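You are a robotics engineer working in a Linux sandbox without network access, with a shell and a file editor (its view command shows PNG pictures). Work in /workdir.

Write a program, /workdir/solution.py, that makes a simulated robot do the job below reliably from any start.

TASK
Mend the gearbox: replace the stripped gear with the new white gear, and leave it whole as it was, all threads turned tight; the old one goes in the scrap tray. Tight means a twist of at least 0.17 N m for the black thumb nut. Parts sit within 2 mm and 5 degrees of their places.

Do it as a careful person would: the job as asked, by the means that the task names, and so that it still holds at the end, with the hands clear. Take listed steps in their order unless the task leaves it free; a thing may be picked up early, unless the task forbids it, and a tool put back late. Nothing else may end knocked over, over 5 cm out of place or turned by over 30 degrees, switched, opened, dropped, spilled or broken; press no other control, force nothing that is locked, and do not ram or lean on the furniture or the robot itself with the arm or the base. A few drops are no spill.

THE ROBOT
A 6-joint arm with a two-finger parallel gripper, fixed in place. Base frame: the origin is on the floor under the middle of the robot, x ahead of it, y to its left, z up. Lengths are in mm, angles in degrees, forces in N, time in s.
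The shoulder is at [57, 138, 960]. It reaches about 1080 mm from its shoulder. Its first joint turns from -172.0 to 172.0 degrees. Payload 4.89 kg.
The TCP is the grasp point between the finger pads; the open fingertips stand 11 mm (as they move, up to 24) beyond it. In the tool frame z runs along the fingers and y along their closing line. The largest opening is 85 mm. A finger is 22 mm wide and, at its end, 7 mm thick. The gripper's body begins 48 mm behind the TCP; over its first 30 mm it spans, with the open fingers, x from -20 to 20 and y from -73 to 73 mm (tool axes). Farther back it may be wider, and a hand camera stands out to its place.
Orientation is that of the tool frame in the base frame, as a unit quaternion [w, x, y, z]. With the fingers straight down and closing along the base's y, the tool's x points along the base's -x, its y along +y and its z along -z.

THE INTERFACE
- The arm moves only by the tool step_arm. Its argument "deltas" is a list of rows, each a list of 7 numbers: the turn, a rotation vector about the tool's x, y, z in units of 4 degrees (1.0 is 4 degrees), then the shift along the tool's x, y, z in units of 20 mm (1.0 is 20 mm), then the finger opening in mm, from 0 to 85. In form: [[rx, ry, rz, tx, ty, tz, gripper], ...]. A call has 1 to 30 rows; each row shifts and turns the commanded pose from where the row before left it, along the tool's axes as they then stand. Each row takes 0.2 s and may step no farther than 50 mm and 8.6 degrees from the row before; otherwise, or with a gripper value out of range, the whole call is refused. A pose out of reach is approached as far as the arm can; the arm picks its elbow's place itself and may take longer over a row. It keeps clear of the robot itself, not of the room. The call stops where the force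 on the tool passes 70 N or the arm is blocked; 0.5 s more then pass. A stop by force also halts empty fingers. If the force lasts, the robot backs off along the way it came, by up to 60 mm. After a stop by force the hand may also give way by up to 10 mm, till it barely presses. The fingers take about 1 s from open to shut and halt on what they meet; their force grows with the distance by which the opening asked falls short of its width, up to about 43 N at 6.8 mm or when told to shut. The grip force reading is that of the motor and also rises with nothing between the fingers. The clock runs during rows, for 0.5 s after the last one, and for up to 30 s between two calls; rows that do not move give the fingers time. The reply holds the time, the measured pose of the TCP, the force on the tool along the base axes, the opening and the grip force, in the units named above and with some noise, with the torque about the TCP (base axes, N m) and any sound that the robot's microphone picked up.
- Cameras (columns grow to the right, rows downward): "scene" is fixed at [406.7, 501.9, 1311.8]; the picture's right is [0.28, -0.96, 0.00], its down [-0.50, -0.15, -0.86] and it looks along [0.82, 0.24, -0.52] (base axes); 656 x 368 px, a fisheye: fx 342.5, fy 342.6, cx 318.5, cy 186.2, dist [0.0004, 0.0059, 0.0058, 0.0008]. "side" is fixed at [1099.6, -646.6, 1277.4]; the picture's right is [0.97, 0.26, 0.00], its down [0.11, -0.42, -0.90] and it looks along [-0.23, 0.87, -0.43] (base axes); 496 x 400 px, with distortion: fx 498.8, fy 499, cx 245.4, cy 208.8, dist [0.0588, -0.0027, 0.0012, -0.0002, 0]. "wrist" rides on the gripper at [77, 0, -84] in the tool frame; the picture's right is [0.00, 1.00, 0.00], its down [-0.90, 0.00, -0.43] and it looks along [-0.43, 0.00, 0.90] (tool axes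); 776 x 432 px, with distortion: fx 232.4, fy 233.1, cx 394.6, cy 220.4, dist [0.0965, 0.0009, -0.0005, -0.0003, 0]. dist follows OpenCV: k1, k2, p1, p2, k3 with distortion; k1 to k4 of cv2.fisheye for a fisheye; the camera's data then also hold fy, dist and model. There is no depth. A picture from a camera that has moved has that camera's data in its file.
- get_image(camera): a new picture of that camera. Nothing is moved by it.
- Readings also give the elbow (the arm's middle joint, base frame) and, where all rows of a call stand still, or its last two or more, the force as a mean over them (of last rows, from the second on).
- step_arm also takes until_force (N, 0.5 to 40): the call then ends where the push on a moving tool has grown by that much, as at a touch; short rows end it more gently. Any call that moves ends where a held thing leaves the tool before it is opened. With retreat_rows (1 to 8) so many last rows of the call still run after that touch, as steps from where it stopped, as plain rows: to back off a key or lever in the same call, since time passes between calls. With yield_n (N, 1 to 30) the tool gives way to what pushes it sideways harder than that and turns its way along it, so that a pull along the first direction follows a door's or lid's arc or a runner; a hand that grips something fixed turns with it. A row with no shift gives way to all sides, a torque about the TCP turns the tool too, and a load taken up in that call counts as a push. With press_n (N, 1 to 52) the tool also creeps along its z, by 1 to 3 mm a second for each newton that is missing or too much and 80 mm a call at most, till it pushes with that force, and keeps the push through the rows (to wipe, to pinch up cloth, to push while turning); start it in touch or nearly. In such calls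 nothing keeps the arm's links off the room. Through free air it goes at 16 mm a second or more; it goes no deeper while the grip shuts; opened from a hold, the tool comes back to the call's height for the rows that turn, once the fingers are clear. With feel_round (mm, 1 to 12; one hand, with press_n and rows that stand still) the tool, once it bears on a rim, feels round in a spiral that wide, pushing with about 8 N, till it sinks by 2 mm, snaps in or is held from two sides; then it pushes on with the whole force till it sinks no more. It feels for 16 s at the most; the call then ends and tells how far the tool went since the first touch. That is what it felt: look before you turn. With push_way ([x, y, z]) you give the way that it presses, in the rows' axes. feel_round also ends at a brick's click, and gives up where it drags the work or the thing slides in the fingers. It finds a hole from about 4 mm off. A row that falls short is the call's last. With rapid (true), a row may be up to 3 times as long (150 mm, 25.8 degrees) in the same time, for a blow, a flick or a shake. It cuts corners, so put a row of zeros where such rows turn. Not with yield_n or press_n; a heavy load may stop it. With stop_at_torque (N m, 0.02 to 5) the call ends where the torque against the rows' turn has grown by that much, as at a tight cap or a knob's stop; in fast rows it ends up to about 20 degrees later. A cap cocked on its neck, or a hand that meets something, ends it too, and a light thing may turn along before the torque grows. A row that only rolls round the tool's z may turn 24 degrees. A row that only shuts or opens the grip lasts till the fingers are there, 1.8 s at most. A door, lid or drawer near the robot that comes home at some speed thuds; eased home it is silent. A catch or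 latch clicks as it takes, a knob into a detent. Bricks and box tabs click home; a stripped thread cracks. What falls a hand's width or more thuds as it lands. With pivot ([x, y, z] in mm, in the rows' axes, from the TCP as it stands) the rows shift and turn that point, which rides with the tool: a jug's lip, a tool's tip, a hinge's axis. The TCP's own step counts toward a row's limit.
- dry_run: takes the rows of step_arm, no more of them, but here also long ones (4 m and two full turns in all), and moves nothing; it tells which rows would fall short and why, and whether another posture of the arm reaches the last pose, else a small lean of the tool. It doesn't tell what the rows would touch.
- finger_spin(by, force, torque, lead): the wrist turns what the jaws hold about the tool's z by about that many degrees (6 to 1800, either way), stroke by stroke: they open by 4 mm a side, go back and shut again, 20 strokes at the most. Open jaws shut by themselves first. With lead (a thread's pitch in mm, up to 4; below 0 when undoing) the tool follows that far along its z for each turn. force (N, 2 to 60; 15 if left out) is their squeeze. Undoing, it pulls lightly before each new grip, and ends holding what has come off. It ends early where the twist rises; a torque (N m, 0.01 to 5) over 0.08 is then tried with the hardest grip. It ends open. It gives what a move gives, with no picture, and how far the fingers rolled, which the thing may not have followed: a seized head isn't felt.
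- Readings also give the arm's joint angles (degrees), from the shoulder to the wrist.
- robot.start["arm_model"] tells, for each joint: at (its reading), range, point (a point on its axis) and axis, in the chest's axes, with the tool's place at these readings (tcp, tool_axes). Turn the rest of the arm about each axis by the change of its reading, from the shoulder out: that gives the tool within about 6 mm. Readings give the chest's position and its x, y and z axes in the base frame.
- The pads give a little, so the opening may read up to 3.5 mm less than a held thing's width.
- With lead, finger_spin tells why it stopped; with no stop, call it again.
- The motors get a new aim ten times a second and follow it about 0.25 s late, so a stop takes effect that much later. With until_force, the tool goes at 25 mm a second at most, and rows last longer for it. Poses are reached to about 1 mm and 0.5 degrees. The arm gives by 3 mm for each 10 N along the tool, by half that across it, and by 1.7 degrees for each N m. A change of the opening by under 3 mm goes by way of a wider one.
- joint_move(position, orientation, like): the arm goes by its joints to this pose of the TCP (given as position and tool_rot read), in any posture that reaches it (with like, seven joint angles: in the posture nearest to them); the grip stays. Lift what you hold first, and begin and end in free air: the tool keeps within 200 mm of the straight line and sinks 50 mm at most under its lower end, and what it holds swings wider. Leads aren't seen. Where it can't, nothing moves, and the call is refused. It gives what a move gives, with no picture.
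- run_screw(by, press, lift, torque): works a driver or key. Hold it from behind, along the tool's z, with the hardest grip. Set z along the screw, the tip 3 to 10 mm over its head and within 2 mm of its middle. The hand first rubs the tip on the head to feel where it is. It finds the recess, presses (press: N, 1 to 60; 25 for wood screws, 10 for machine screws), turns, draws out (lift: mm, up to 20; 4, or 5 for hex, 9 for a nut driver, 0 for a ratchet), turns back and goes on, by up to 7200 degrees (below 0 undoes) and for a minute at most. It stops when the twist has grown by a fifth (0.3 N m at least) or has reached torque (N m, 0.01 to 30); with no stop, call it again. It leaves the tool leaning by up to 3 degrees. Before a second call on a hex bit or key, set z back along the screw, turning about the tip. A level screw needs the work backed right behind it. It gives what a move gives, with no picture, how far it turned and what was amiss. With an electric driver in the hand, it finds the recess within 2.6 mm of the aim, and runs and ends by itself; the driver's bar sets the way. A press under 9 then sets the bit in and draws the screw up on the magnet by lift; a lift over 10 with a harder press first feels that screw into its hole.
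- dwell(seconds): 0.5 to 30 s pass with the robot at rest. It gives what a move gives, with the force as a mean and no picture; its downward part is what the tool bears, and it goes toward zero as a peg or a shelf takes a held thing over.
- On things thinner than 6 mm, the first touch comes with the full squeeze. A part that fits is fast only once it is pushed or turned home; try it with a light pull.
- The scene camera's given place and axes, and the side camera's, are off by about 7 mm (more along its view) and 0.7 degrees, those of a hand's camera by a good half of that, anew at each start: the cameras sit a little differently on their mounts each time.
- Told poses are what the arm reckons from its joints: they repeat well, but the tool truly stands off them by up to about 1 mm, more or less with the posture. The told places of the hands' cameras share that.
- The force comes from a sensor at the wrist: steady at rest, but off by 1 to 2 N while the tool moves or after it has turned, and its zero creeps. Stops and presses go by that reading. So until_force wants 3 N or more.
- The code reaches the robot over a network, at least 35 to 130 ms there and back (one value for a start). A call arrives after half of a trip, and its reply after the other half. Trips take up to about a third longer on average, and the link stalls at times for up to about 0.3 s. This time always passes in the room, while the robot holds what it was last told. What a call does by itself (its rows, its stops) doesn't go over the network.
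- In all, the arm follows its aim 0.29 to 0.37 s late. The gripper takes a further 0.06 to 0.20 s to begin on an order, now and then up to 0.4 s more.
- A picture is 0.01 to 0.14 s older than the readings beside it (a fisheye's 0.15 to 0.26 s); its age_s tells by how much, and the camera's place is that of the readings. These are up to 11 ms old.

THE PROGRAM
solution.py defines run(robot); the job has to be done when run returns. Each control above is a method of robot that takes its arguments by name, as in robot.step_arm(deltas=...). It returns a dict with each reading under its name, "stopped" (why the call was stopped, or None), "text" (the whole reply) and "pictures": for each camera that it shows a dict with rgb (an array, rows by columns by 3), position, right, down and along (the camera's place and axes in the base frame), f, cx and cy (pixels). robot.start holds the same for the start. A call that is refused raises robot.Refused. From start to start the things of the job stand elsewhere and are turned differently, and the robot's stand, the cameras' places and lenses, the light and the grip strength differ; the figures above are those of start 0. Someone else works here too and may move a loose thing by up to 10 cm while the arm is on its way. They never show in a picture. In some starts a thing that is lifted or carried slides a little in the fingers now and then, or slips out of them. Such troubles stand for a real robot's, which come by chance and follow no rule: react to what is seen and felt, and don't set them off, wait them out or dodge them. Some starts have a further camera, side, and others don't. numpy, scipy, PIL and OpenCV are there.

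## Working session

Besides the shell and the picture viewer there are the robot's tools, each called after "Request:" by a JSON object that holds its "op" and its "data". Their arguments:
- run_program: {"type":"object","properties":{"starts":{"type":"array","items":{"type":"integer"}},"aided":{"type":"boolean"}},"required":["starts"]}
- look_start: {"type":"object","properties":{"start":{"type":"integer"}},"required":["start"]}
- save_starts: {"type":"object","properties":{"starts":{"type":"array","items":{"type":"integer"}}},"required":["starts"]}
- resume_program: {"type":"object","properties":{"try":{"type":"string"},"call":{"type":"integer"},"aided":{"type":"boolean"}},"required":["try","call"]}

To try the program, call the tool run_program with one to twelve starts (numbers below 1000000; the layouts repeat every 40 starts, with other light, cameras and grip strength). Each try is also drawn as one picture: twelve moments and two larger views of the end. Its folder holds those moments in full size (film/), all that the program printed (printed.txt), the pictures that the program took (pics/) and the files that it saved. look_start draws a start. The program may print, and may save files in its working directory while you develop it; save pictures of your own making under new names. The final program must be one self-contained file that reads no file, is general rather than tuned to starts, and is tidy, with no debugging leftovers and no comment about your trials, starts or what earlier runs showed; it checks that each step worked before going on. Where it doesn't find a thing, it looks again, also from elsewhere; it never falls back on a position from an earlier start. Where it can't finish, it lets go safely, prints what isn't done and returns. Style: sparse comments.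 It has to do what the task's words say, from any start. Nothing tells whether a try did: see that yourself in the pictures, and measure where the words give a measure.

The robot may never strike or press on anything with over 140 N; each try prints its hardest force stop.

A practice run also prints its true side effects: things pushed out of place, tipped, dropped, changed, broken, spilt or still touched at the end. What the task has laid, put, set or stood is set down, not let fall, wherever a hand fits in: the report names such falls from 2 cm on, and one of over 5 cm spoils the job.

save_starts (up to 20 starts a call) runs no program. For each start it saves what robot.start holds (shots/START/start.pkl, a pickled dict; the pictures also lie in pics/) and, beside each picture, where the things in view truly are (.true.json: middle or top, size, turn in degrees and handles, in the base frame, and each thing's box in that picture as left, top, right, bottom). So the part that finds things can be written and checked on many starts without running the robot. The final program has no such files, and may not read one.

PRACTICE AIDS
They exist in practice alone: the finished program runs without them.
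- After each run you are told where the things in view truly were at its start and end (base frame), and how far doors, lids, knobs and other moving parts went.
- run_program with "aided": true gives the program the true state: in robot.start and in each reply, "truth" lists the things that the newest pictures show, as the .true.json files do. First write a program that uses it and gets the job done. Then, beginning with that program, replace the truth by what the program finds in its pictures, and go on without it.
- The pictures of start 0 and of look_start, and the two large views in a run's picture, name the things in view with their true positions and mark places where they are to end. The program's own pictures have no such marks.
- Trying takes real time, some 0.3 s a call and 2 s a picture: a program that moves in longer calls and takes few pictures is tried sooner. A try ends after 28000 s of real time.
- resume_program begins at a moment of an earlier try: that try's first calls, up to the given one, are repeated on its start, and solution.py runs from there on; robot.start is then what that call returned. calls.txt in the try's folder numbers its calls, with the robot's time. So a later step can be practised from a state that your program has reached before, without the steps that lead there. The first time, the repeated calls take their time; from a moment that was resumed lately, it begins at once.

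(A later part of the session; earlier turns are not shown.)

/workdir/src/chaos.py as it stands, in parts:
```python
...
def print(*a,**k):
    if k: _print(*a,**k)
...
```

```bash
cd /workdir && sed -n 840,1414p solution.py
```

```text
    def spot_part(self, part, view, centre, radius):
        for rough, pose in scan(view, part.shape, at(centre, DESK + 2), radius, 6):
            if part.colour:
                pose, score = find_teeth(view, pose)
                if score > 0.5 and colour_name(view, pose[:3] + 6 * UP, 18) == part.colour:
                    yield score, pose
            elif rough > 0.45:
                pose, score = fit([view], part.shape, pose)
                if (score > (0.65 if part is self.cover else 0.74)
                        and colour_name(view, pose[:3] + part.height * UP, 7) == "grey"):
                    yield score, pose

    def spot_either_side(self, view, centre, radius):
        """The cover, also where it lies overturned and shows no red mark."""
        yield from self.spot_part(self.cover, view, centre, radius)
        for rough, pose in scan(view, OVERTURNED_COVER, at(centre, DESK), radius):
            pose, score = fit([view], OVERTURNED_COVER, pose, (9, 9, 2, 9))
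            marks = {colour_name(view, to_world(pose, (u, 0, 14)), 4) for u in (-63, 63)}
            if rough > 0.45 and score > 0.72 and marks == {"grey"}:
                yield score, np.r_[pose, 180, 0]

    def leads(self, spot, near):
        """Where a thing may be: where it was, then what shows from higher up, then farther off."""
        def likely(view, centre):
            found = [(apart(pose, near) / 400 - score, pose)
                     for score, pose in spot(view, centre, 280) if self.desk.is_open(pose)]
            return [pose for _, pose in sorted(found, key=lambda item: item[0])[:2]]

        yield near
        for step in ((0, 0), (-70, 0), (0, -70)):
            view = self.look_from(at(near[:2] + step, SURVEY_HEIGHT), bearing(near))
            self.hide_held(view)
            yield from likely(view, near)
        for view in self.survey(NEAR_SURVEY + WIDE_SURVEY):
            yield from likely(view, view.hand)

    def search(self, name, spot, near, offset=CAMERA_OFFSET):
        """Follow the leads until a close view has the thing in its middle."""
        for point in self.leads(spot, near):
            for _ in range(3):
                view = self.look_down(point, offset)
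                self.hide_held(view)
                pose = best((score - apart(pose, point) / 200, pose)
                            for score, pose in spot(view, point, 120))
                if pose is None:
                    break
                if apart(pose, point) < 15:
                    return view, pose
                point = pose
        raise Stuck(f"the {name} is nowhere in sight")

    def find_frame(self):
        self.frame = self.search("gearbox", self.spot_frame, self.frame, 40)[1]

    def find_tray(self):
        view, self.tray = self.search("scrap tray", self.spot_tray, self.tray)
        return view

    def prepare(self):
        spotters = (self.spot_frame, self.spot_tray, partial(self.spot_part, self.white))
        found, views = [[], [], []], []
        for stops in (NEAR_SURVEY, WIDE_SURVEY):
            for view in self.survey(stops):
                views.append(view)
                for hits, spot in zip(found, spotters):
                    hits += spot(view, view.hand, 300)
            if all(found):
                break
        else:
            raise Stuck("they aren't all in sight")
        self.frame, self.tray, self.white.pose = map(best, found)
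        self.arm.open_space = self.frame
        self.calibrate()
        self.desk = Desk()
        for view in views:
            view.set_mount(self.mount)
            self.desk.add(view)

    def calibrate(self):
        """Measure the gearbox and the camera's mount from views all round."""
        for _ in range(3):
            self.find_frame()
            stops = [(to_world(self.frame, (u, 0, z)), self.frame[3] + angle) for u, z, angle in
                     ((-85, 120, 0), (85, 120, 0), (0, 115, 90), (0, 190, 90),
                      (85, 120, 180), (-85, 120, 180), (0, 115, 270))]
            stops.sort(key=lambda stop: self.arm.wrist_for(self.frame, stop[1]))
            views = [self.look_from(*stop) for stop in stops]
            mount, pose, score = fit_mount(views, GEARBOX, self.frame)
            if score > 0.6:
                self.mount, self.frame = mount, pose
                return
        raise Stuck("the views of the gearbox don't agree")

    def track_frame(self, side=90.0):
        """Measure the gearbox from its label's side, where a picture shows it whole."""
        for _ in range(3):
            heading = self.frame[3] + side
            view = self.look_from(at(self.frame, TRAVEL) + 38 * direction(heading), heading)
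            self.hide_held(view)
            pose, score = fit([view], self.frame_shape(), self.frame, (9, 9, 0.3, 9))
            if score > 0.6 and apart(pose, self.frame) < 4:
                self.frame = np.r_[pose[:2], DESK, pose[3]]
                return view
            self.find_frame()
        raise Stuck("the gearbox can't be measured")

    def frame_stands(self, view):
        self.hide_held(view)
        match = Match(view, self.frame_shape(), self.frame, 2.5)
        return match.shown < 25 or match.close > 0.4 * match.shown

    def seat_pose(self, part, proud=0.0):
        return np.r_[to_world(self.frame, part.seat + proud * UP), self.frame[3] + part.phase]

    def spot_seated(self, part, view):
        for proud in (0.0, 3.5, 7.0):
            pose, teeth = self.seat_pose(part, proud), 0.5
            if part.colour:
                pose, teeth = find_teeth(view, pose, 0.0)
            pose, score = fit([view], part.shape, pose, (0.1, 0.1, 3, 0.2), (2.5, 1.5, 1.5))
            if score + teeth > (1.2 if part is self.cover else 1.1):
                yield score + teeth, pose

    def is_home(self, part):
        """Look whether the part is on its shaft or studs, and all the way down."""
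        part.seated = False
        for side in (90.0, 50.0):
            pose = best(self.spot_seated(part, self.track_frame(side)))
            if pose is not None:
                proud = pose[2] - DESK - part.seat[2]
                part.seated, part.proud = True, proud * (proud > (3.5 if part.colour else 1.8))
                if not part.proud:
                    return True
        return False

    def spot_fallen_cover(self, near):
        for heading in self.frame[3] + np.array([90.0, 50.0]):
            view = self.look_from(at(near, TRAVEL) + 38 * direction(heading), heading)
            seeds = [np.r_[pose, roll, 0] for z in (2, 14, 36, 48, 60, 72)
                     for _, pose in scan(view, FALLEN_COVER, at(near, DESK + z), 90, 2)
                     for roll in (0, 40, -40)]
            for seed in seeds:
                pose, score = fit([view], FALLEN_COVER, seed, (9, 9, 9, 9, 15, 9), WIDE_REACHES)
                if score > 0.7 and colour_name(view, to_world(pose, (-63, 0, 3)), 3) != "grey":
                    yield score, pose

    def is_scrapped(self):
        for _ in range(2):
            pose = best(self.spot_part(self.old, self.find_tray(), self.tray, 40))
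            if pose is not None and abs(to_body(self.tray, pose[:3])[:2]).max() < 30:
                return True
        return False

    def hide_held(self, view):
        if self.held:
            (u, v), pose = np.add(self.held.half, 2), self.held_pose(self.held)
            pose[3] = self.arm.heading
            view.mask(to_world(pose, [(a * u, b * v, z) for a in (-1, 1) for b in (-1, 1)
                                      for z in (0, 14)]))

    def held_pose(self, part):
        arm = self.arm
        return np.r_[arm.place + arm.axes @ part.in_hand, arm.heading + part.twist]

    def measure_held(self, part, view, pose):
        """Where the part is between the fingers; `pose`, centred in them, if that doesn't show."""
        across = self.arm.axes[:, 1]
        pose = pose - np.r_[across, 0] * ((pose[:3] - self.arm.place) @ across)
        if part is self.cover:
            fits = [fit([view], COVER, pose + (0, 0, z, 0), (3, 3, 0, 2), (5, 3, 1.5, 1.5))
                    for z in (0, -3, 3, -6, 6, -9)]
        else:
            fits = [find_bore(view, pose, part.height, self.arm.heading)]
        return best([(0.6, pose)] + [(score - 0.1 * (abs(found[2] - pose[2]) > 1), found)
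                                     for found, score in fits])

    # Taking

    def close_on(self, part):
        self.arm.grip(0)
        if not part.width - 4.5 < self.arm.opening < part.width + 2:
            raise Lost
        self.held = part

    def note_grip(self, part, pose):
        arm = self.arm
        part.pose = pose
        part.in_hand = (pose[:3] - arm.place) @ arm.axes
        part.twist = pose[3] - arm.heading

    def grasp(self, part, place, axes):
        arm = self.arm
        arm.settle(place, axes, lever=part.half[0])
        if arm.lower(place[2], 3) and arm.place[2] > place[2] + 2.5:
            raise Blocked
        self.close_on(part)

    def take_out(self, part):
        arm = self.arm
        arm.jaws = part.width + 14.0
        for _ in range(3):
            self.track_frame()
            heading = self.work_heading()
            part.pose = pose = self.seat_pose(part, part.proud)
            if self.frame_stands(self.look_from(at(pose, TRAVEL - 14), heading)):
                break
        if part in self.nuts:
            arm.roll(-ROLL_LIMIT - arm.wrist)
            heading = heading_of(arm.aim_axes)
        if arm.lower(pose[2] + part.grip + 18):
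            raise Lost
        self.grasp(part, pose[:3] + part.grip * UP, hand_axes(heading))
        self.note_grip(part, pose)
        if part in self.nuts:
            self.unscrew(part)
        self.lift_off(part)

    def lift_off(self, part):
        arm = self.arm
        z = arm.place[2]
        snagged = arm.send(arm.rows((78 - part.seat[2]) * UP, stride=4), until_force=8)
        if snagged or arm.force[2] < -5:
            arm.lower(z, 2, 15)
            raise Lost
        part.seated = False
        arm.level(TRAVEL)

    def retrieve_cover(self):
        """Take the cover if it lies tilted or on top of something, as after a fall."""
        arm, cover = self.arm, self.cover
        pose = best(self.spot_fallen_cover(cover.pose))
        if pose is None or (pose[2] < DESK + 4 and abs(pose[4]) < 10 and abs(pose[5]) < 1.2):
            return False
        cover.pose = pose[:4]
        heading = self.pick_heading(cover)
        # Shutting the fingers sets the last of the roll right.
        roll = np.clip(pose[4] - np.clip(pose[4], -15, 15), -45, 45)
        axes = axes_of([*pose[:4], roll, pose[5]]) @ hand_axes(heading - pose[3])
        place = to_world(pose, 7 * UP) - 18 * axes[:, 2]
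        before = place - 30 * axes[:, 2]
        arm.go(at(before, TRAVEL), heading)
        arm.send(arm.turn_rows(axes))
        arm.send(arm.rows(before - arm.aim, stride=5) + arm.rows(place - before, stride=3),
                 until_force=6)
        if np.linalg.norm(arm.place - place) > 8:
            raise Blocked
        arm.grip(0)
        self.held = cover
        self.lift_off(cover)
        arm.send(arm.turn_rows(hand_axes(heading)))
        self.note_grip(cover, np.r_[arm.place - 25 * UP, pose[3]])
        return True

    def turn_over(self, pose):
        """Let the cover swing down from a loose grip on one end, and lay it down the other way."""
        arm = self.arm
        heading = bearing(pose) + wrap(pose[3] - bearing(pose), 180)
        end = pose[:3] + 26 * UP + 90 * direction(heading)
        arm.go(at(end, TRAVEL), heading)
        if arm.lower(end[2], 4):
            raise Blocked
        arm.grip(self.cover.width - 0.8)
        swing = [(0, 150, 0), (40, 195, 0), (50, 195, 42)]  # back, up, lean
        swing += [(180 * y, 170 * x, 42 * x) for x, y, _ in direction(np.arange(20.0, 81.0, 10.0))]
        rows = []
        for back, up, lean in swing:
            place = within_reach(end - back * direction(heading) + up * UP)
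            rows += arm.rows(place - arm.aim,
                             rotation_between(arm.aim_axes, hand_axes(heading, lean)), 10, 4)
        arm.send(rows, until_force=10)
        arm.lower(end[2], 3, 5)
        self.let_go(self.cover)

    def drag_clear(self, pose):
        """Draw the cover by a flange away from whatever keeps the fingers off it."""
        arm, room = self.arm, self.tall_room()
        heading = min((pose[3] - 90, pose[3] + 90),
                      key=lambda angle: self.desk.value(room, pose[:3] + 40 * direction(angle)))
        arm.go(at(pose, TRAVEL) + 6 * direction(heading), heading)
        if arm.lower(DESK + 45) or not arm.lower(DESK + 28, 1, 4):
            return
        arm.send(arm.rows(-20 * direction(heading), stride=4), press_n=5)

    def release_nut(self, nut):
        """Open the jaws; give the force and twist that are then read."""
        self.held = None
        self.arm.grip(nut.width + 9)
        return self.arm.force[2], self.arm.torque

    def regrip_nut(self, nut, wrist, place):
        arm = self.arm
        unloaded = self.release_nut(nut)
        arm.send(arm.rows(spin=(0, 0, wrist - arm.wrist), swing=23.9) + arm.rows(place - arm.aim))
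        self.close_on(nut)
        return unloaded

    def on_thread(self, unloaded):
        """A light pull tells whether the nut is held by its stud."""
        rises = (0, 0.8, 0.8, 0.8, 0.8, 1, 1.5, 2.5)
        return any(unloaded - self.arm.feel(rise)[0] > 2.1 for rise in rises)

    def unscrew(self, nut):
        arm = self.arm
        home, risen = arm.aim - nut.proud * UP, nut.proud
        if nut.proud and not self.on_thread(self.regrip_nut(nut, arm.wrist, arm.aim)[0]):
            return
        for _ in range(12):
            unloaded, _ = self.regrip_nut(nut, ROLL_LIMIT, home + risen * UP)
            risen = min(risen + THREAD_PITCH * ROLL_LIMIT / 180, 6.0)
            arm.roll(-ROLL_LIMIT - arm.wrist, home[2] + risen + 0.5 - arm.aim[2])
            if (risen > 4 or self.attempt) and not self.on_thread(unloaded):
                return
        raise Stuck("the nut doesn't come off")

    def pick_up(self, part):
        arm = self.arm
        arm.jaws = part.width + 16.0
        spot = partial(self.spot_part, part)
        if part is self.cover and self.attempt:
            spot = self.spot_either_side
            if self.retrieve_cover():
                raise Askew
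        view, pose = self.search(part.name, spot, part.pose,
                                 40 if part is self.cover else CAMERA_OFFSET)
        if part in (self.white, self.blue):
            pose[3] = pinion_yaw(view, pose)
        part.pose = pose[:4]
        if axes_of(pose)[2, 2] < 0:
            self.turn_over(pose)
            raise Lost
        excess = apart(pose, ARM_AXIS) - UPRIGHT_REACH
        lean = min(4 + excess / 4, 35) if excess > 0 and part is not self.cover else 0.0
        heading = bearing(pose) if lean else self.pick_heading(part)
        axes = hand_axes(heading, lean)
        offset = (part.grip - 20 + lean / 10) * UP - 20 * axes[:, 2]
        arm.go(within_reach(at(pose[:3] + offset, TRAVEL - 14), lean), heading, lean)
        if arm.lower(pose[2] + offset[2] + 16):
            raise Blocked
        arm.settle(pose[:3] + offset, axes, lever=0)
        pose, score = fit([view, self.look()], part.shape, pose, (9, 9, 9, 3), (4, 2.5, 1.5, 1.5))
        floor = DESK + TRAY_FLOOR * (pose[2] > DESK + TRAY_FLOOR / 2)
        if score < 0.5:
            raise Lost
        pose[2] += np.clip((floor - pose[2]) / 2, -1, 1)
        self.grasp(part, pose[:3] + offset, axes)
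        self.note_grip(part, self.measure_held(part, self.look(), pose))
        arm.level(TRAVEL)
        if lean:
            raise Askew

    # Putting

    def let_go(self, part):
        arm = self.arm
        self.held = None
        arm.grip(min(max(part.width + 14, arm.opening + 4), 85))
        arm.level(max(TRAVEL, arm.aim[2]))

    def set_down(self, part, floor, slack):
        """Lower the part and let go, unless it meets something over `slack` above the floor."""
        arm = self.arm
        z = floor + arm.place[2] - self.held_pose(part)[2]
        touched = arm.lower(z + 8, force=6) or arm.lower(z - 12, 1.2, 4)
        if not touched or arm.place[2] > z + slack:
            arm.level(TRAVEL)
            return False
        part.pose = self.held_pose(part)
        self.let_go(part)
        return True

    def park(self, part):
        arm = self.arm
        lean = lean_of(arm.aim_axes)
        lean *= lean > 3
        if self.parking_place(part, lean > 0) is None:
            list(self.survey(WIDE_SURVEY))
        for slack in (5, 15, 25, 25):
            place = self.parking_place(part, lean > 0)
            if place is None:
                break
            arm.go(at(place, TRAVEL), place[3], lean)
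            if self.set_down(part, place[2], slack):
                return True
            for grid in (self.desk.bare, self.desk.low):
                self.desk.paint(grid, place, (8, 8), 0)
        raise Stuck("there's no free place on the desk")

    def scrap(self, part):
        for slack in (8, 8, 25):
            self.find_tray()
            inward = np.clip(apart(self.tray, ARM_AXIS) - UPRIGHT_REACH, 0, 18)
            place = at(self.tray, TRAVEL) - inward * direction(bearing(self.tray))
            lean = max(apart(place, ARM_AXIS) - UPRIGHT_REACH - 1, 0) / 4
            self.arm.go(place, bearing(place) if lean else self.best_heading(place, HEADINGS), lean)
            if self.set_down(part, DESK + TRAY_FLOOR, slack):
                return self.is_scrapped()
        raise Askew

    def bring_over(self, part):
        """Carry the part over its seat and see that it hasn't slid in the fingers."""
        period = 15 if part.colour else 360
        for _ in range(3):
            self.track_frame()
            heading, seat = self.work_heading(), self.seat_pose(part)
            if part not in self.nuts:
                heading += wrap(seat[3] - part.twist - heading, period)
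            view = self.look_from(at(seat, TRAVEL), heading)
            expected = self.held_pose(part)
            expected[:2] -= part.height * self.arm.axes[:2, 2]
            slide = (self.measure_held(part, view, expected) - expected)[:3]
            if np.linalg.norm(slide) < 1:
                part.in_hand += slide @ self.arm.axes / 2
            elif self.attempt < 3:
                raise Askew
            if self.frame_stands(view):
                break
        return heading

    def fit_part(self, part):
        """Try the seat, then ever wider round it, until the part goes on."""
        arm = self.arm
        heading = self.bring_over(part)
        seat = to_world(self.frame, part.seat)
        over_tips = DESK + (70.5 if part.colour else 76) + part.in_hand[2] + 3
        if part in self.nuts:
            force_drag, torque_drag = self.wind_back()
            heading = heading_of(arm.aim_axes)
        arm.lower(over_tips)
        nudges = [np.zeros(3)] + [r * direction(heading + a) for r, angles in (
            (0.9, (0, 180, 90, 270)), (1.7, (0, 180, 45, 135, 225, 315))) for a in angles]
        for nudge in nudges[:5] if part in self.nuts else nudges:
            arm.settle(seat + nudge, hand_axes(heading), part.in_hand, part.half[0])
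            if part in self.nuts:
                part.seated = self.start_nut(part, seat, force_drag)
            elif not arm.lower(over_tips - 8, 1, 4):
                part.seated = self.push_home(part, seat, heading)
                break
            if part.seated:
                self.tighten(part, seat, torque_drag)
                break
            arm.level(over_tips)
            if part in self.nuts:
                arm.roll(-ROLL_LIMIT - arm.wrist)
        if not part.seated:
            arm.level(TRAVEL, 6)
            raise Askew
        part.pose = self.seat_pose(part)
        self.let_go(part)
        return self.is_home(part)

    def push_home(self, part, seat, heading):
        """Slide the part down; turn a gear by little steps until its teeth go in."""
        arm = self.arm
        z = seat[2] + part.in_hand[2]
        if arm.aim[2] > z + 14:
            arm.lower(z + 10, 3, 6)
        for angle in (0, 2.5, -2.5, 5, -5, 7.5, 1.2, -1.2, 3.7, -3.7, 6.2, -6.2):
            if angle:
                axes = hand_axes(heading + (angle if part.colour else angle / 12))
                arm.send(arm.rows(2 * UP) + arm.turn_rows(axes))
            arm.lower(z - 4, 1.2, 5)
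            if arm.place[2] < z + 2:
                break
        else:
            return False
        follower = {self.white: self.blue, self.blue: self.green}.get(part)
        if follower:
            follower.phase = -wrap(arm.heading + part.twist - self.frame[3], 36) * 10 / 24
        return True

    def wind_back(self):
        """Roll to the start of a stroke; give what a stroke in free air adds to force and twist."""
        arm = self.arm
        readings = []
        for wrist in (ROLL_LIMIT, -ROLL_LIMIT):
            arm.roll(wrist - arm.wrist)
            readings.append(arm.feel())
        return readings[0] - readings[1]

    def start_nut(self, nut, seat, drag):
        arm = self.arm
        arm.lower(seat[2] + nut.in_hand[2] + 1, 0.7, 3)
        arm.level(arm.aim[2] - 1.2)
        arm.roll(ROLL_LIMIT - arm.wrist, -0.7)
        return self.on_thread(drag)

    def tighten(self, nut, seat, drag):
        """Run the nut down in quick strokes until it bears on the cover."""
        arm = self.arm
        home, third = seat + nut.grip * UP, 2 * ROLL_LIMIT / 3
        for stroke in range(16):
            place = home + max(4 - 0.75 * stroke, 0) * UP
            self.regrip_nut(nut, -ROLL_LIMIT, place)
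            bears = any(arm.roll(third, -THREAD_PITCH * third / 360,
                                 stop_at_torque=0.09 + max(drag / 3, 0)) for _ in range(3))
            if bears and self.twist_tight(nut, place, drag):
                return
        raise Stuck("the nut doesn't get tight")

    def twist_tight(self, nut, place, drag):
        """Turn by little steps to a high twist; only what goes as the jaws open is the nut's."""
        arm = self.arm
        wrist = arm.wrist
        _, unloaded = self.regrip_nut(nut, min(wrist, 80), place)
        twists = [unloaded] * 3
        for _ in range(20):
            zero = unloaded + drag * (arm.wrist - wrist) / (2 * ROLL_LIMIT)
            arm.roll(4)
            twists = twists[1:] + [arm.torque]
            if np.mean(twists) - zero > 1.5 * TIGHT:
                break
        return np.mean(twists) - self.release_nut(nut)[1] > 1.2 * TIGHT

    # The whole

    def transfer(self, part, put):
        """Take the part from wherever it is and put it; begin again if that goes wrong."""
        for attempt in range(8):
            self.attempt = attempt
            take = self.take_out if part.seated else self.pick_up
            try:
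                try:
                    take(part)
                    if put(part):
                        return
                except Askew:
                    if self.park(part) and put == self.park:
                        return
            except Lost as trouble:
                if isinstance(trouble, Blocked) and part is self.cover and not part.seated:
                    self.drag_clear(part.pose)
                if self.held:
                    part.pose = self.held_pose(part)
                self.let_go(part)
                if apart(part.pose, self.seat_pose(part)) < 40:
                    self.is_home(part)
        raise Stuck(f"the {part.name} keeps going astray")

    def inspect(self):
        self.arm.jaws = 85.0
        if not self.is_scrapped():
            self.transfer(self.old, self.scrap)
        if not all(self.is_home(part) for part in self.nuts):
            raise Stuck("the cover isn't screwed down")

    def withdraw(self):
        """Set down what is still held, if need be where it came from, and lift the hand clear."""
        arm, part = self.arm, self.held
        with suppress(Stuck, Lost):
            if self.held and not part.seated:
                self.park(part)
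        with suppress(Stuck, Lost):
            if self.held and not part.seated:
                arm.go(at(part.pose, TRAVEL), part.pose[3] - part.twist, lean_of(arm.aim_axes))
                arm.lower(DESK + 24, force=5)
        if part or arm.jaws == 0:
            self.let_go(part or self.cover)
        arm.level(max(arm.aim[2], TRAVEL + 30))


def run(robot):
    job = Job(robot)
    steps = job.steps()
    try:
        while steps:
            _, action, arguments = steps[0]
            action(*arguments)
            steps.pop(0)
    except (Stuck, robot.Refused, ValueError, cv2.error) as trouble:
        print(f"Stopped: {trouble}. Not done: " + "; ".join(step[0] for step in steps))
    try:
        job.withdraw()
    except (Stuck, robot.Refused) as trouble:
        print(f"The hand couldn't be lifted clear: {trouble}.")
```

```bash
cd /workdir && ls runs/053_start150/pics | head -100 | tr '\n' ' '; echo; cat runs/053_start150/printed.txt; ls runs/053_start150/film
```

```text
000_scene.json 000_scene.png 000_side.json 000_side.png 000_wrist.json 000_wrist.png 003_wrist.json 003_wrist.png 005_wrist.json 005_wrist.png 008_wrist.json 008_wrist.png 010_wrist.json 010_wrist.png 013_wrist.json 013_wrist.png 015_wrist.json 015_wrist.png 019_wrist.json 019_wrist.png 021_wrist.json 021_wrist.png 023_wrist.json 023_wrist.png 027_wrist.json 027_wrist.png 029_wrist.json 029_wrist.png 032_wrist.json 032_wrist.png 036_wrist.json 036_wrist.png 038_wrist.json 038_wrist.png 112_wrist.json 112_wrist.png 114_wrist.json 114_wrist.png 176_wrist.json 176_wrist.png 178_wrist.json 178_wrist.png 193_wrist.json 193_wrist.png 195_wrist.json 195_wrist.png 214_wrist.json 214_wrist.png 216_wrist.json 216_wrist.png 235_wrist.json 235_wrist.png 237_wrist.json 237_wrist.png 250_wrist.json 250_wrist.png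 257_wrist.json 257_wrist.png 259_wrist.json 259_wrist.png 268_wrist.json 268_wrist.png 275_wrist.json 275_wrist.png 278_wrist.json 278_wrist.png 280_wrist.json 280_wrist.png 293_wrist.json 293_wrist.png 295_wrist.json 295_wrist.png 300_wrist.json 300_wrist.png 303_wrist.json 303_wrist.png 306_wrist.json 306_wrist.png 308_wrist.json 308_wrist.png 318_wrist.json 318_wrist.png 320_wrist.json 320_wrist.png 323_wrist.json 323_wrist.png 326_wrist.json 326_wrist.png 329_wrist.json 329_wrist.png 331_wrist.json 331_wrist.png 339_wrist.json 339_wrist.png 341_wrist.json 341_wrist.png 349_wrist.json 349_wrist.png 354_wrist.json 354_wrist.png 
00_0s.png
01_37s.png
02_72s.png
03_110s.png
04_160s.png
05_227s.png
06_284s.png
07_395s.png
08_544s.png
09_671s.png
10_783s.png
11_883s.png
```

```bash
cd /workdir && cat > /tmp/sheet.py <<'E'
import sys,glob
from PIL import Image, ImageDraw
def sheet(run, a, b, out):
    fs=sorted(f for f in glob.glob(f'runs/{run}/pics/*_wrist.png') if not f.endswith('000_wrist.png'))
    print(run,len(fs))
    fs=fs[a:b]
    W,H=517,288
    cols=3
    rows=(len(fs)+cols-1)//cols
    im=Image.new('RGB',(W*cols,H*max(rows,1)))
    for i,f in enumerate(fs):
        p=Image.open(f).convert('RGB').resize((W,H))
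        ImageDraw.Draw(p).text((5,5),f'{a+i} '+f.split('/')[-1],fill=(255,255,0))
        im.paste(p,((i%cols)*W,(i//cols)*H))
    im.save(out)
sheet('053_start150',41,53,'/tmp/s150.png')
sheet('053_start157',41,53,'/tmp/s157.png')
sheet('052_start147',43,55,'/tmp/s147.png')
sheet('053_start151',38,47,'/tmp/s151.png')
sheet('053_start154',40,46,'/tmp/s154.png')
E
python /tmp/sheet.py
```

```text
053_start150 71
053_start157 71
052_start147 72
053_start151 67
053_start154 66
```

View /tmp/s150.png

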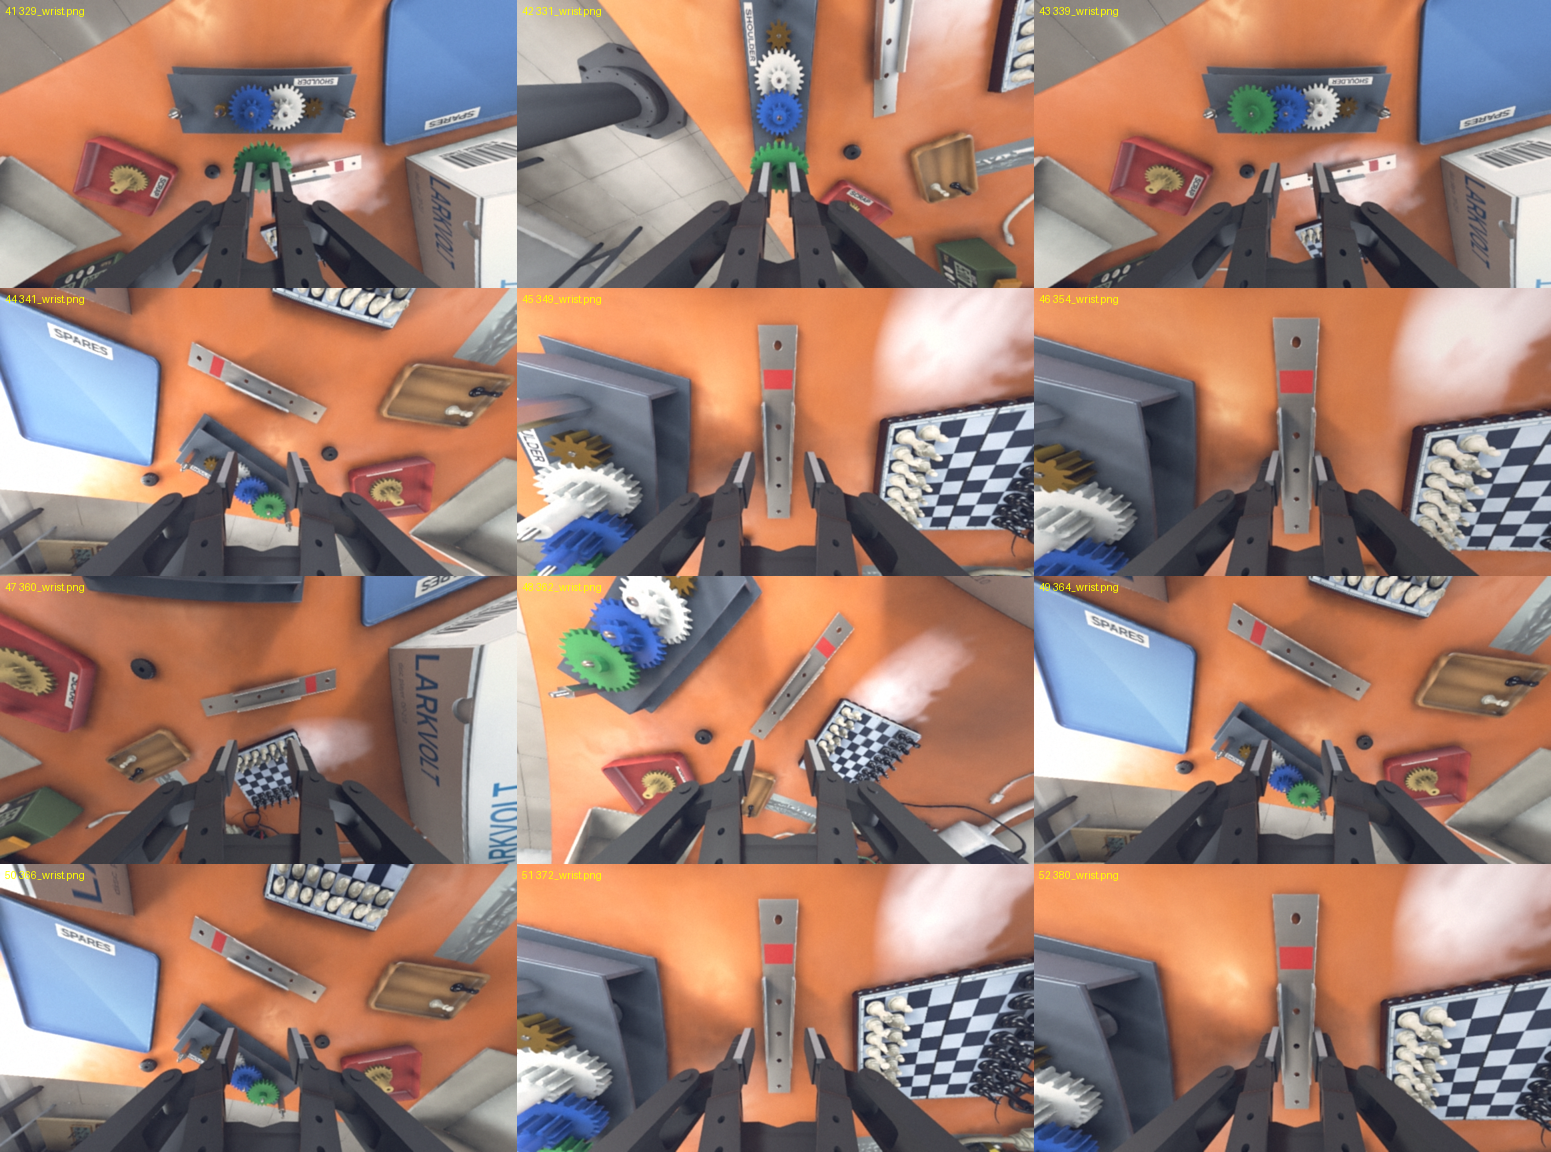

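View /tmp/s157.png

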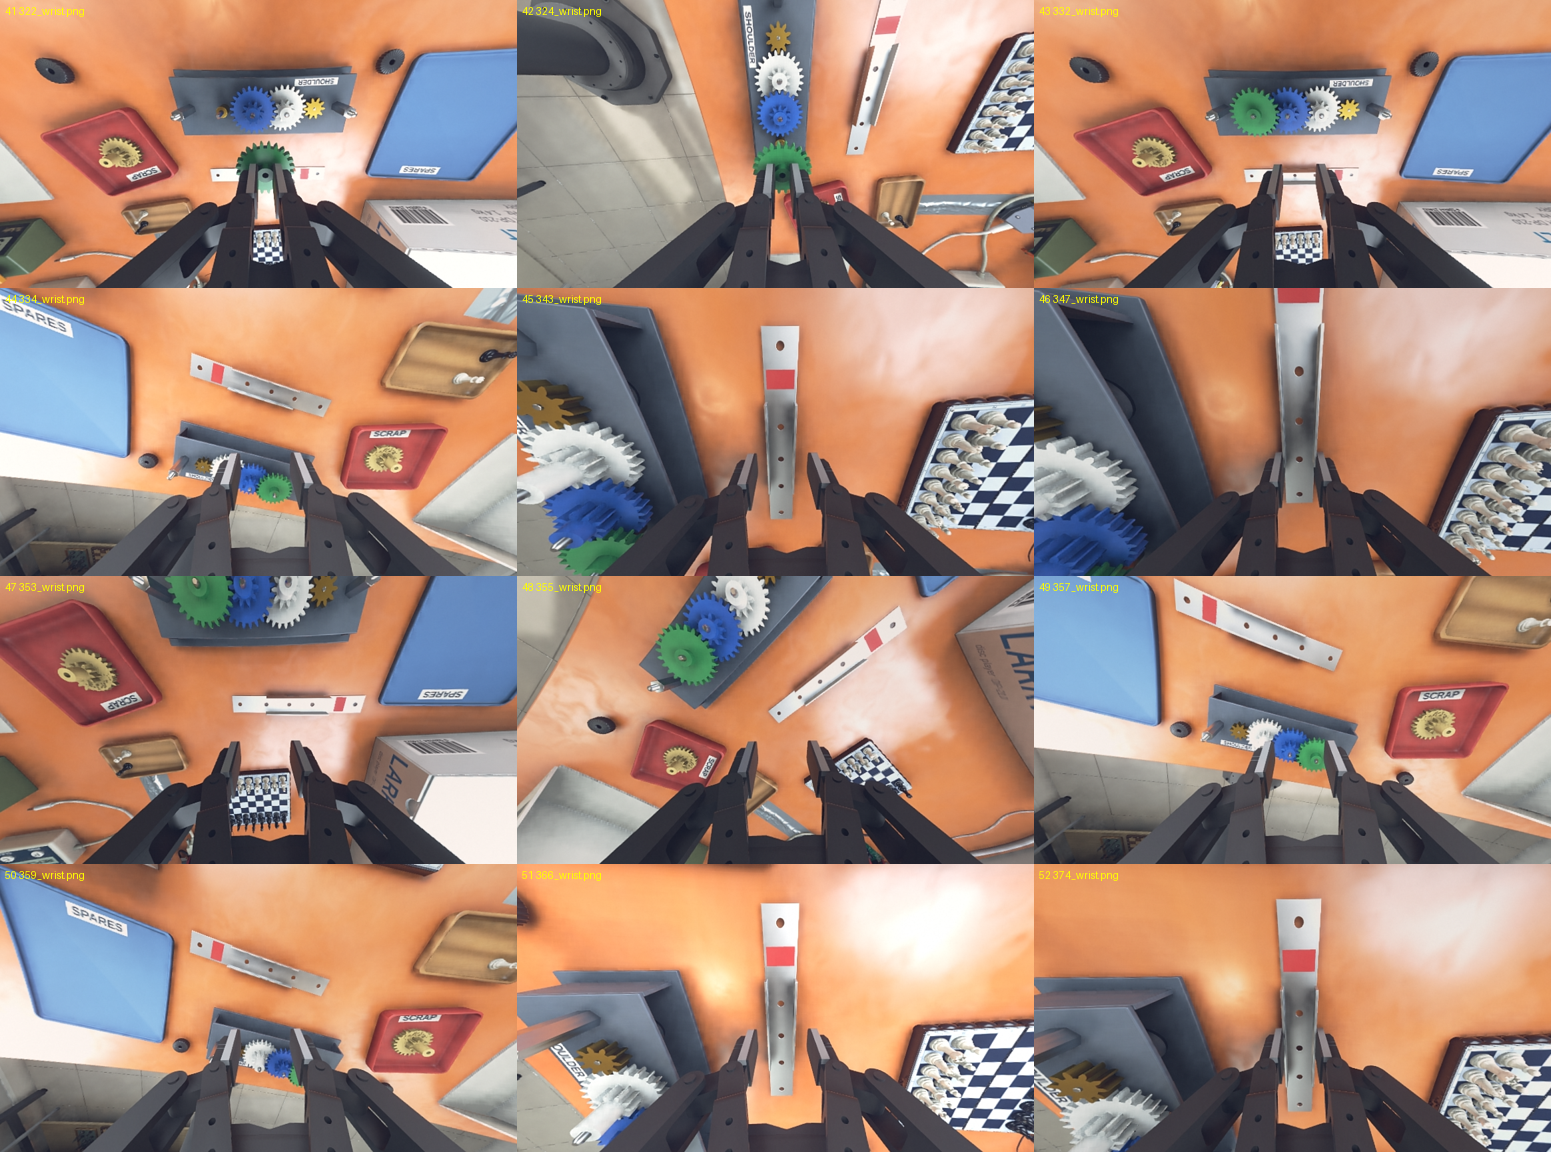

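View /tmp/s147.png

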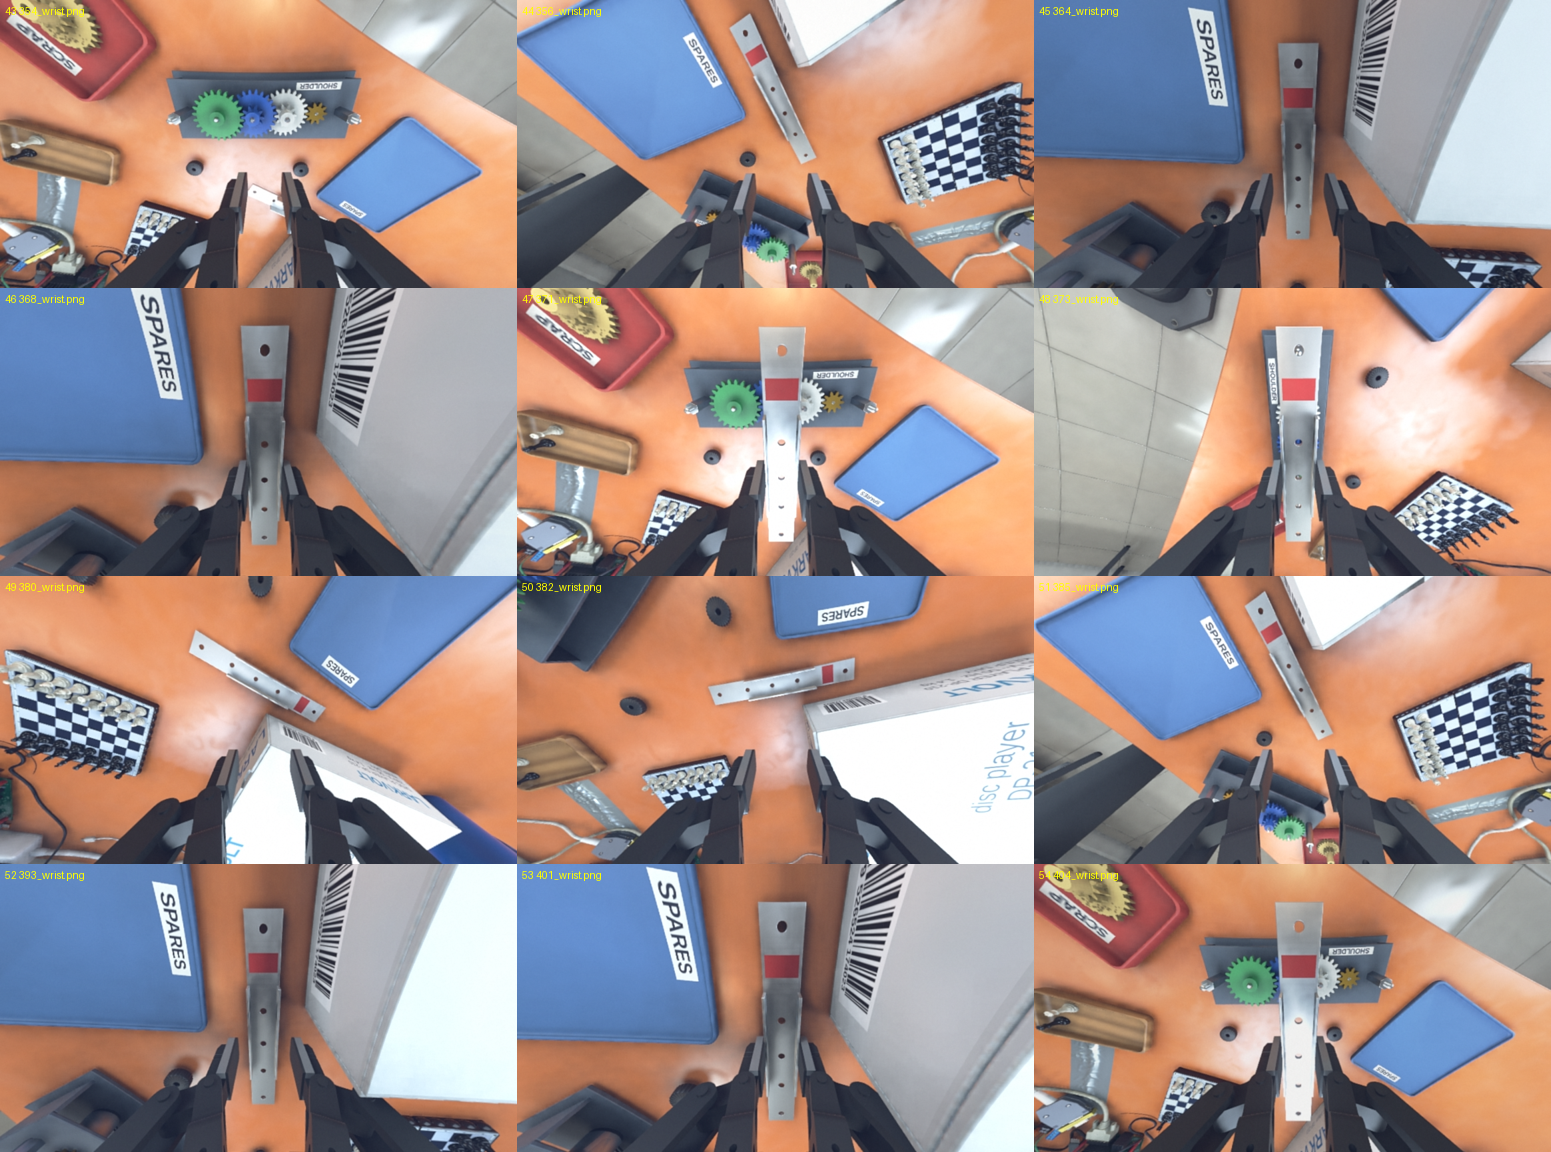

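View /tmp/s151.png

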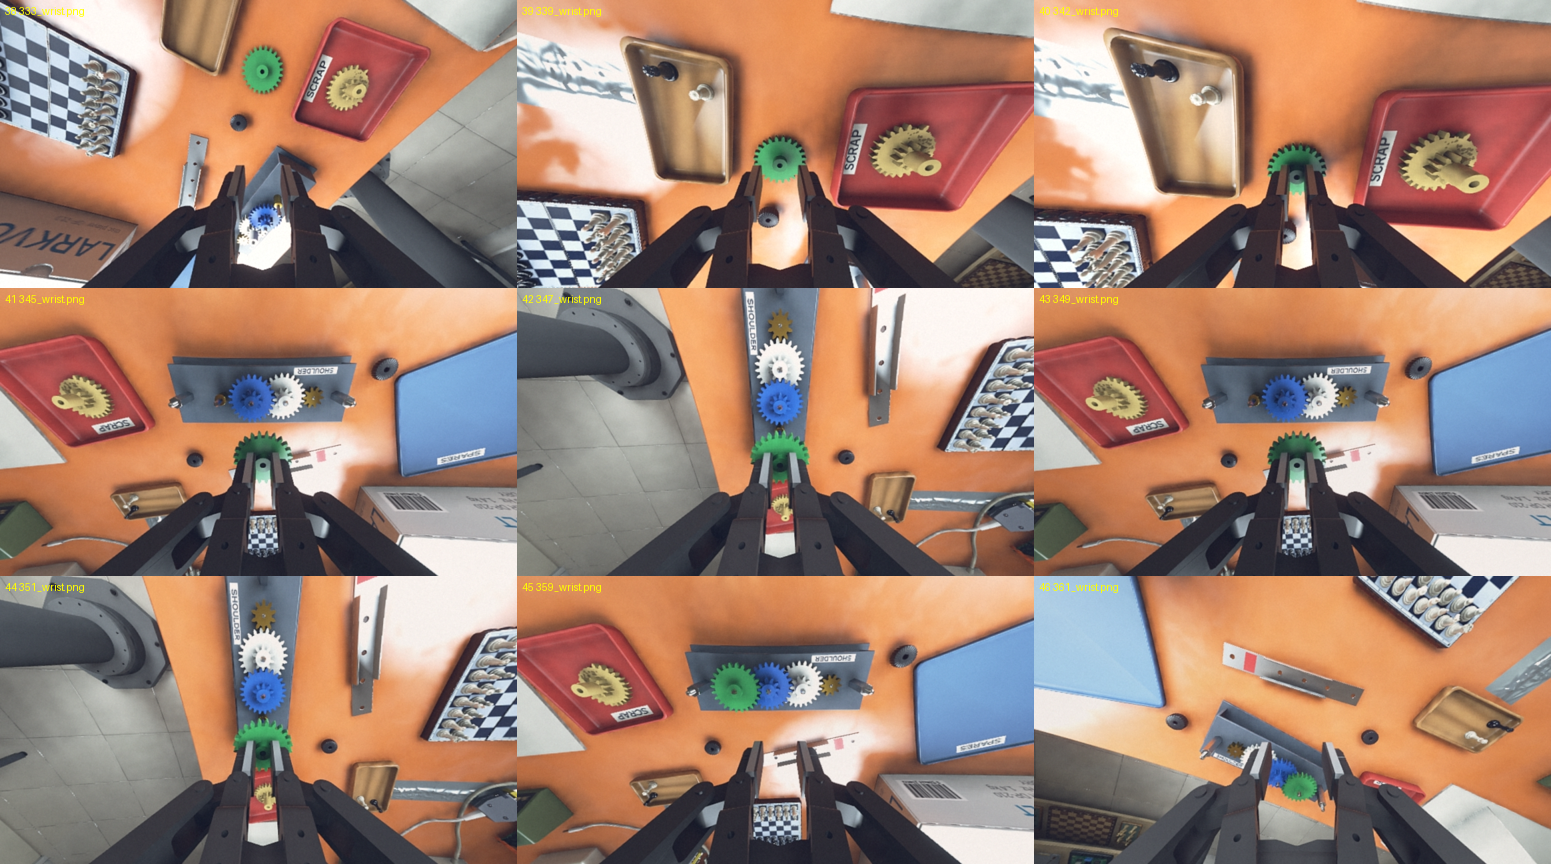

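View /tmp/s154.png

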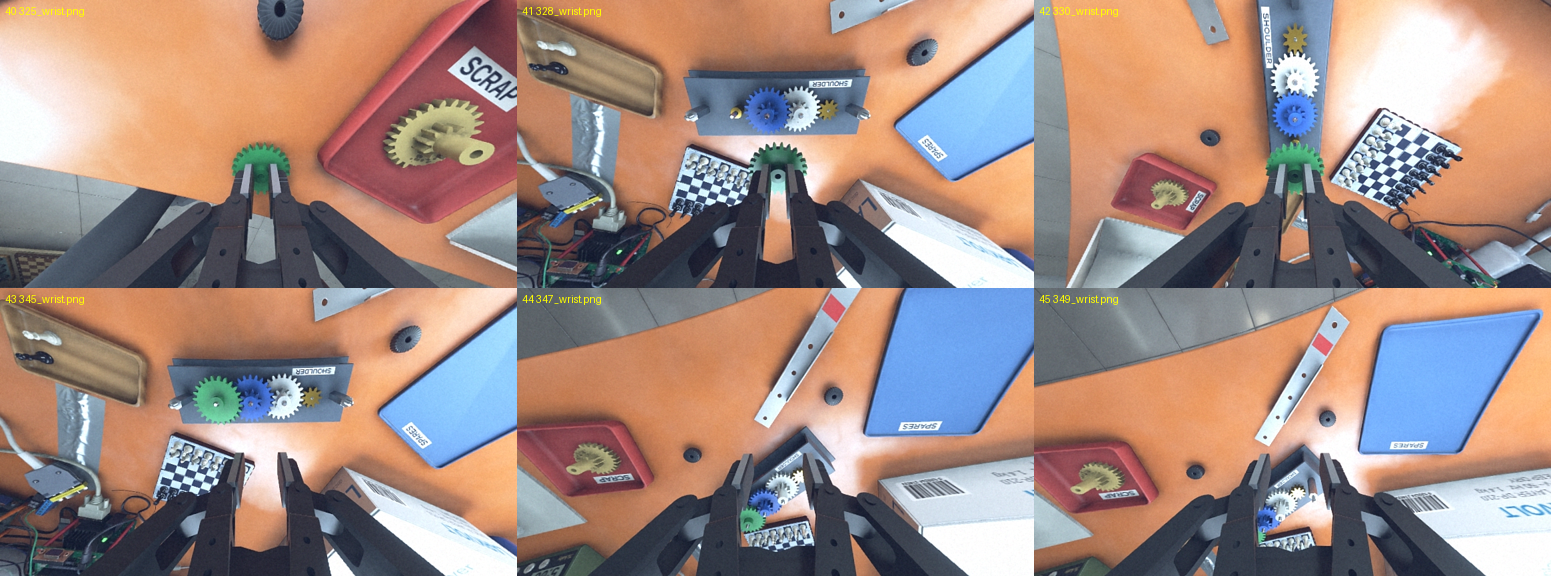

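```bash
cd /workdir && for d in runs/053_start150 runs/053_start157 runs/052_start147; do echo == $d; awk '{ if ($4=="get_image") k++; if (k>=46 && k<=49) print }' $d/calls.txt; done; grep -n "Lost" solution.py | head; sed -n '/    def send/,/    def rows/p' solution.py | head -50; python - <<'E'
import glob
from PIL import Image, ImageDraw
runs=sorted(glob.glob('runs/052_*')+glob.glob('runs/053_*'))
W,H=400,223
im=Image.new('RGB',(W*4,H*4))
for i,r in enumerate(runs):
    f=sorted(glob.glob(r+'/pics/*_wrist.png'))[-1]
    p=Image.open(f).convert('RGB').crop((88,30,688,364)).resize((W,H))
    ImageDraw.Draw(p).text((5,5),r[-3:],fill=(255,255,0))
    im.paste(p,((i%4)*W,(i//4)*H))
im.save('/tmp/ends.png')
E
```

```text
== runs/053_start150
304 534.2 s get_image
305 535.2 s step_arm
306 536.3 s step_arm
307 538.3 s step_arm
308 539.8 s step_arm
309 539.8 s get_image
310 541.5 s step_arm
311 543.0 s step_arm
312 543.8 s step_arm
313 546.0 s step_arm
314 546.0 s get_image
315 549.1 s step_arm
316 549.2 s get_image
317 552.7 s step_arm
== runs/053_start157
297 537.9 s get_image
298 539.0 s step_arm
299 541.1 s step_arm
300 542.5 s step_arm
301 542.6 s get_image
302 544.4 s step_arm
303 545.5 s step_arm
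304 547.0 s step_arm
305 547.9 s step_arm
306 550.0 s step_arm
307 550.0 s get_image
308 553.0 s step_arm
309 553.0 s get_image
310 556.9 s step_arm
== runs/052_start147
318 590.8 s get_image
319 593.0 s step_arm
320 594.6 s step_arm
321 594.8 s get_image
322 596.6 s step_arm
323 599.6 s step_arm
324 599.7 s get_image
325 602.2 s step_arm
326 602.4 s get_image
327 604.9 s step_arm
328 609.9 s step_arm
329 612.1 s step_arm
330 613.5 s step_arm
331 615.3 s step_arm
332 617.9 s step_arm
466:class Lost(Exception):
470:class Blocked(Lost):
528:                    raise Lost
1022:            raise Lost
1051:            raise Lost
1064:            raise Lost
1170:            raise Lost
1183:            raise Lost
1369:            except Lost as trouble:
1389:        with suppress(Stuck, Lost):
    def send(self, rows, **limits):
        """Run rows; tell whether something stopped them."""
        for first in range(0, len(rows), 30):
            reply = self.robot.step_arm(deltas=rows[first:first + 30], **limits)
            self.read(reply)
            empty = self.jaws == 0 and (self.opening < 2 or "left the tool" in reply["text"])
            if empty or reply["stopped"] or "out of reach" in reply["text"]:
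                self.aim, self.aim_axes = self.place, self.axes
                if empty:
                    raise Lost
                if reply["stopped"] and not limits:
                    raise Stuck(f"the arm was stopped: {reply['stopped']}")
                return bool(reply["stopped"])
        return False

    def rest(self, count):
        return [[0.0] * 6 + [self.jaws]] * count

    def rows(self, shift=(0, 0, 0), spin=(0, 0, 0), stride=35.0, swing=8.0):
```

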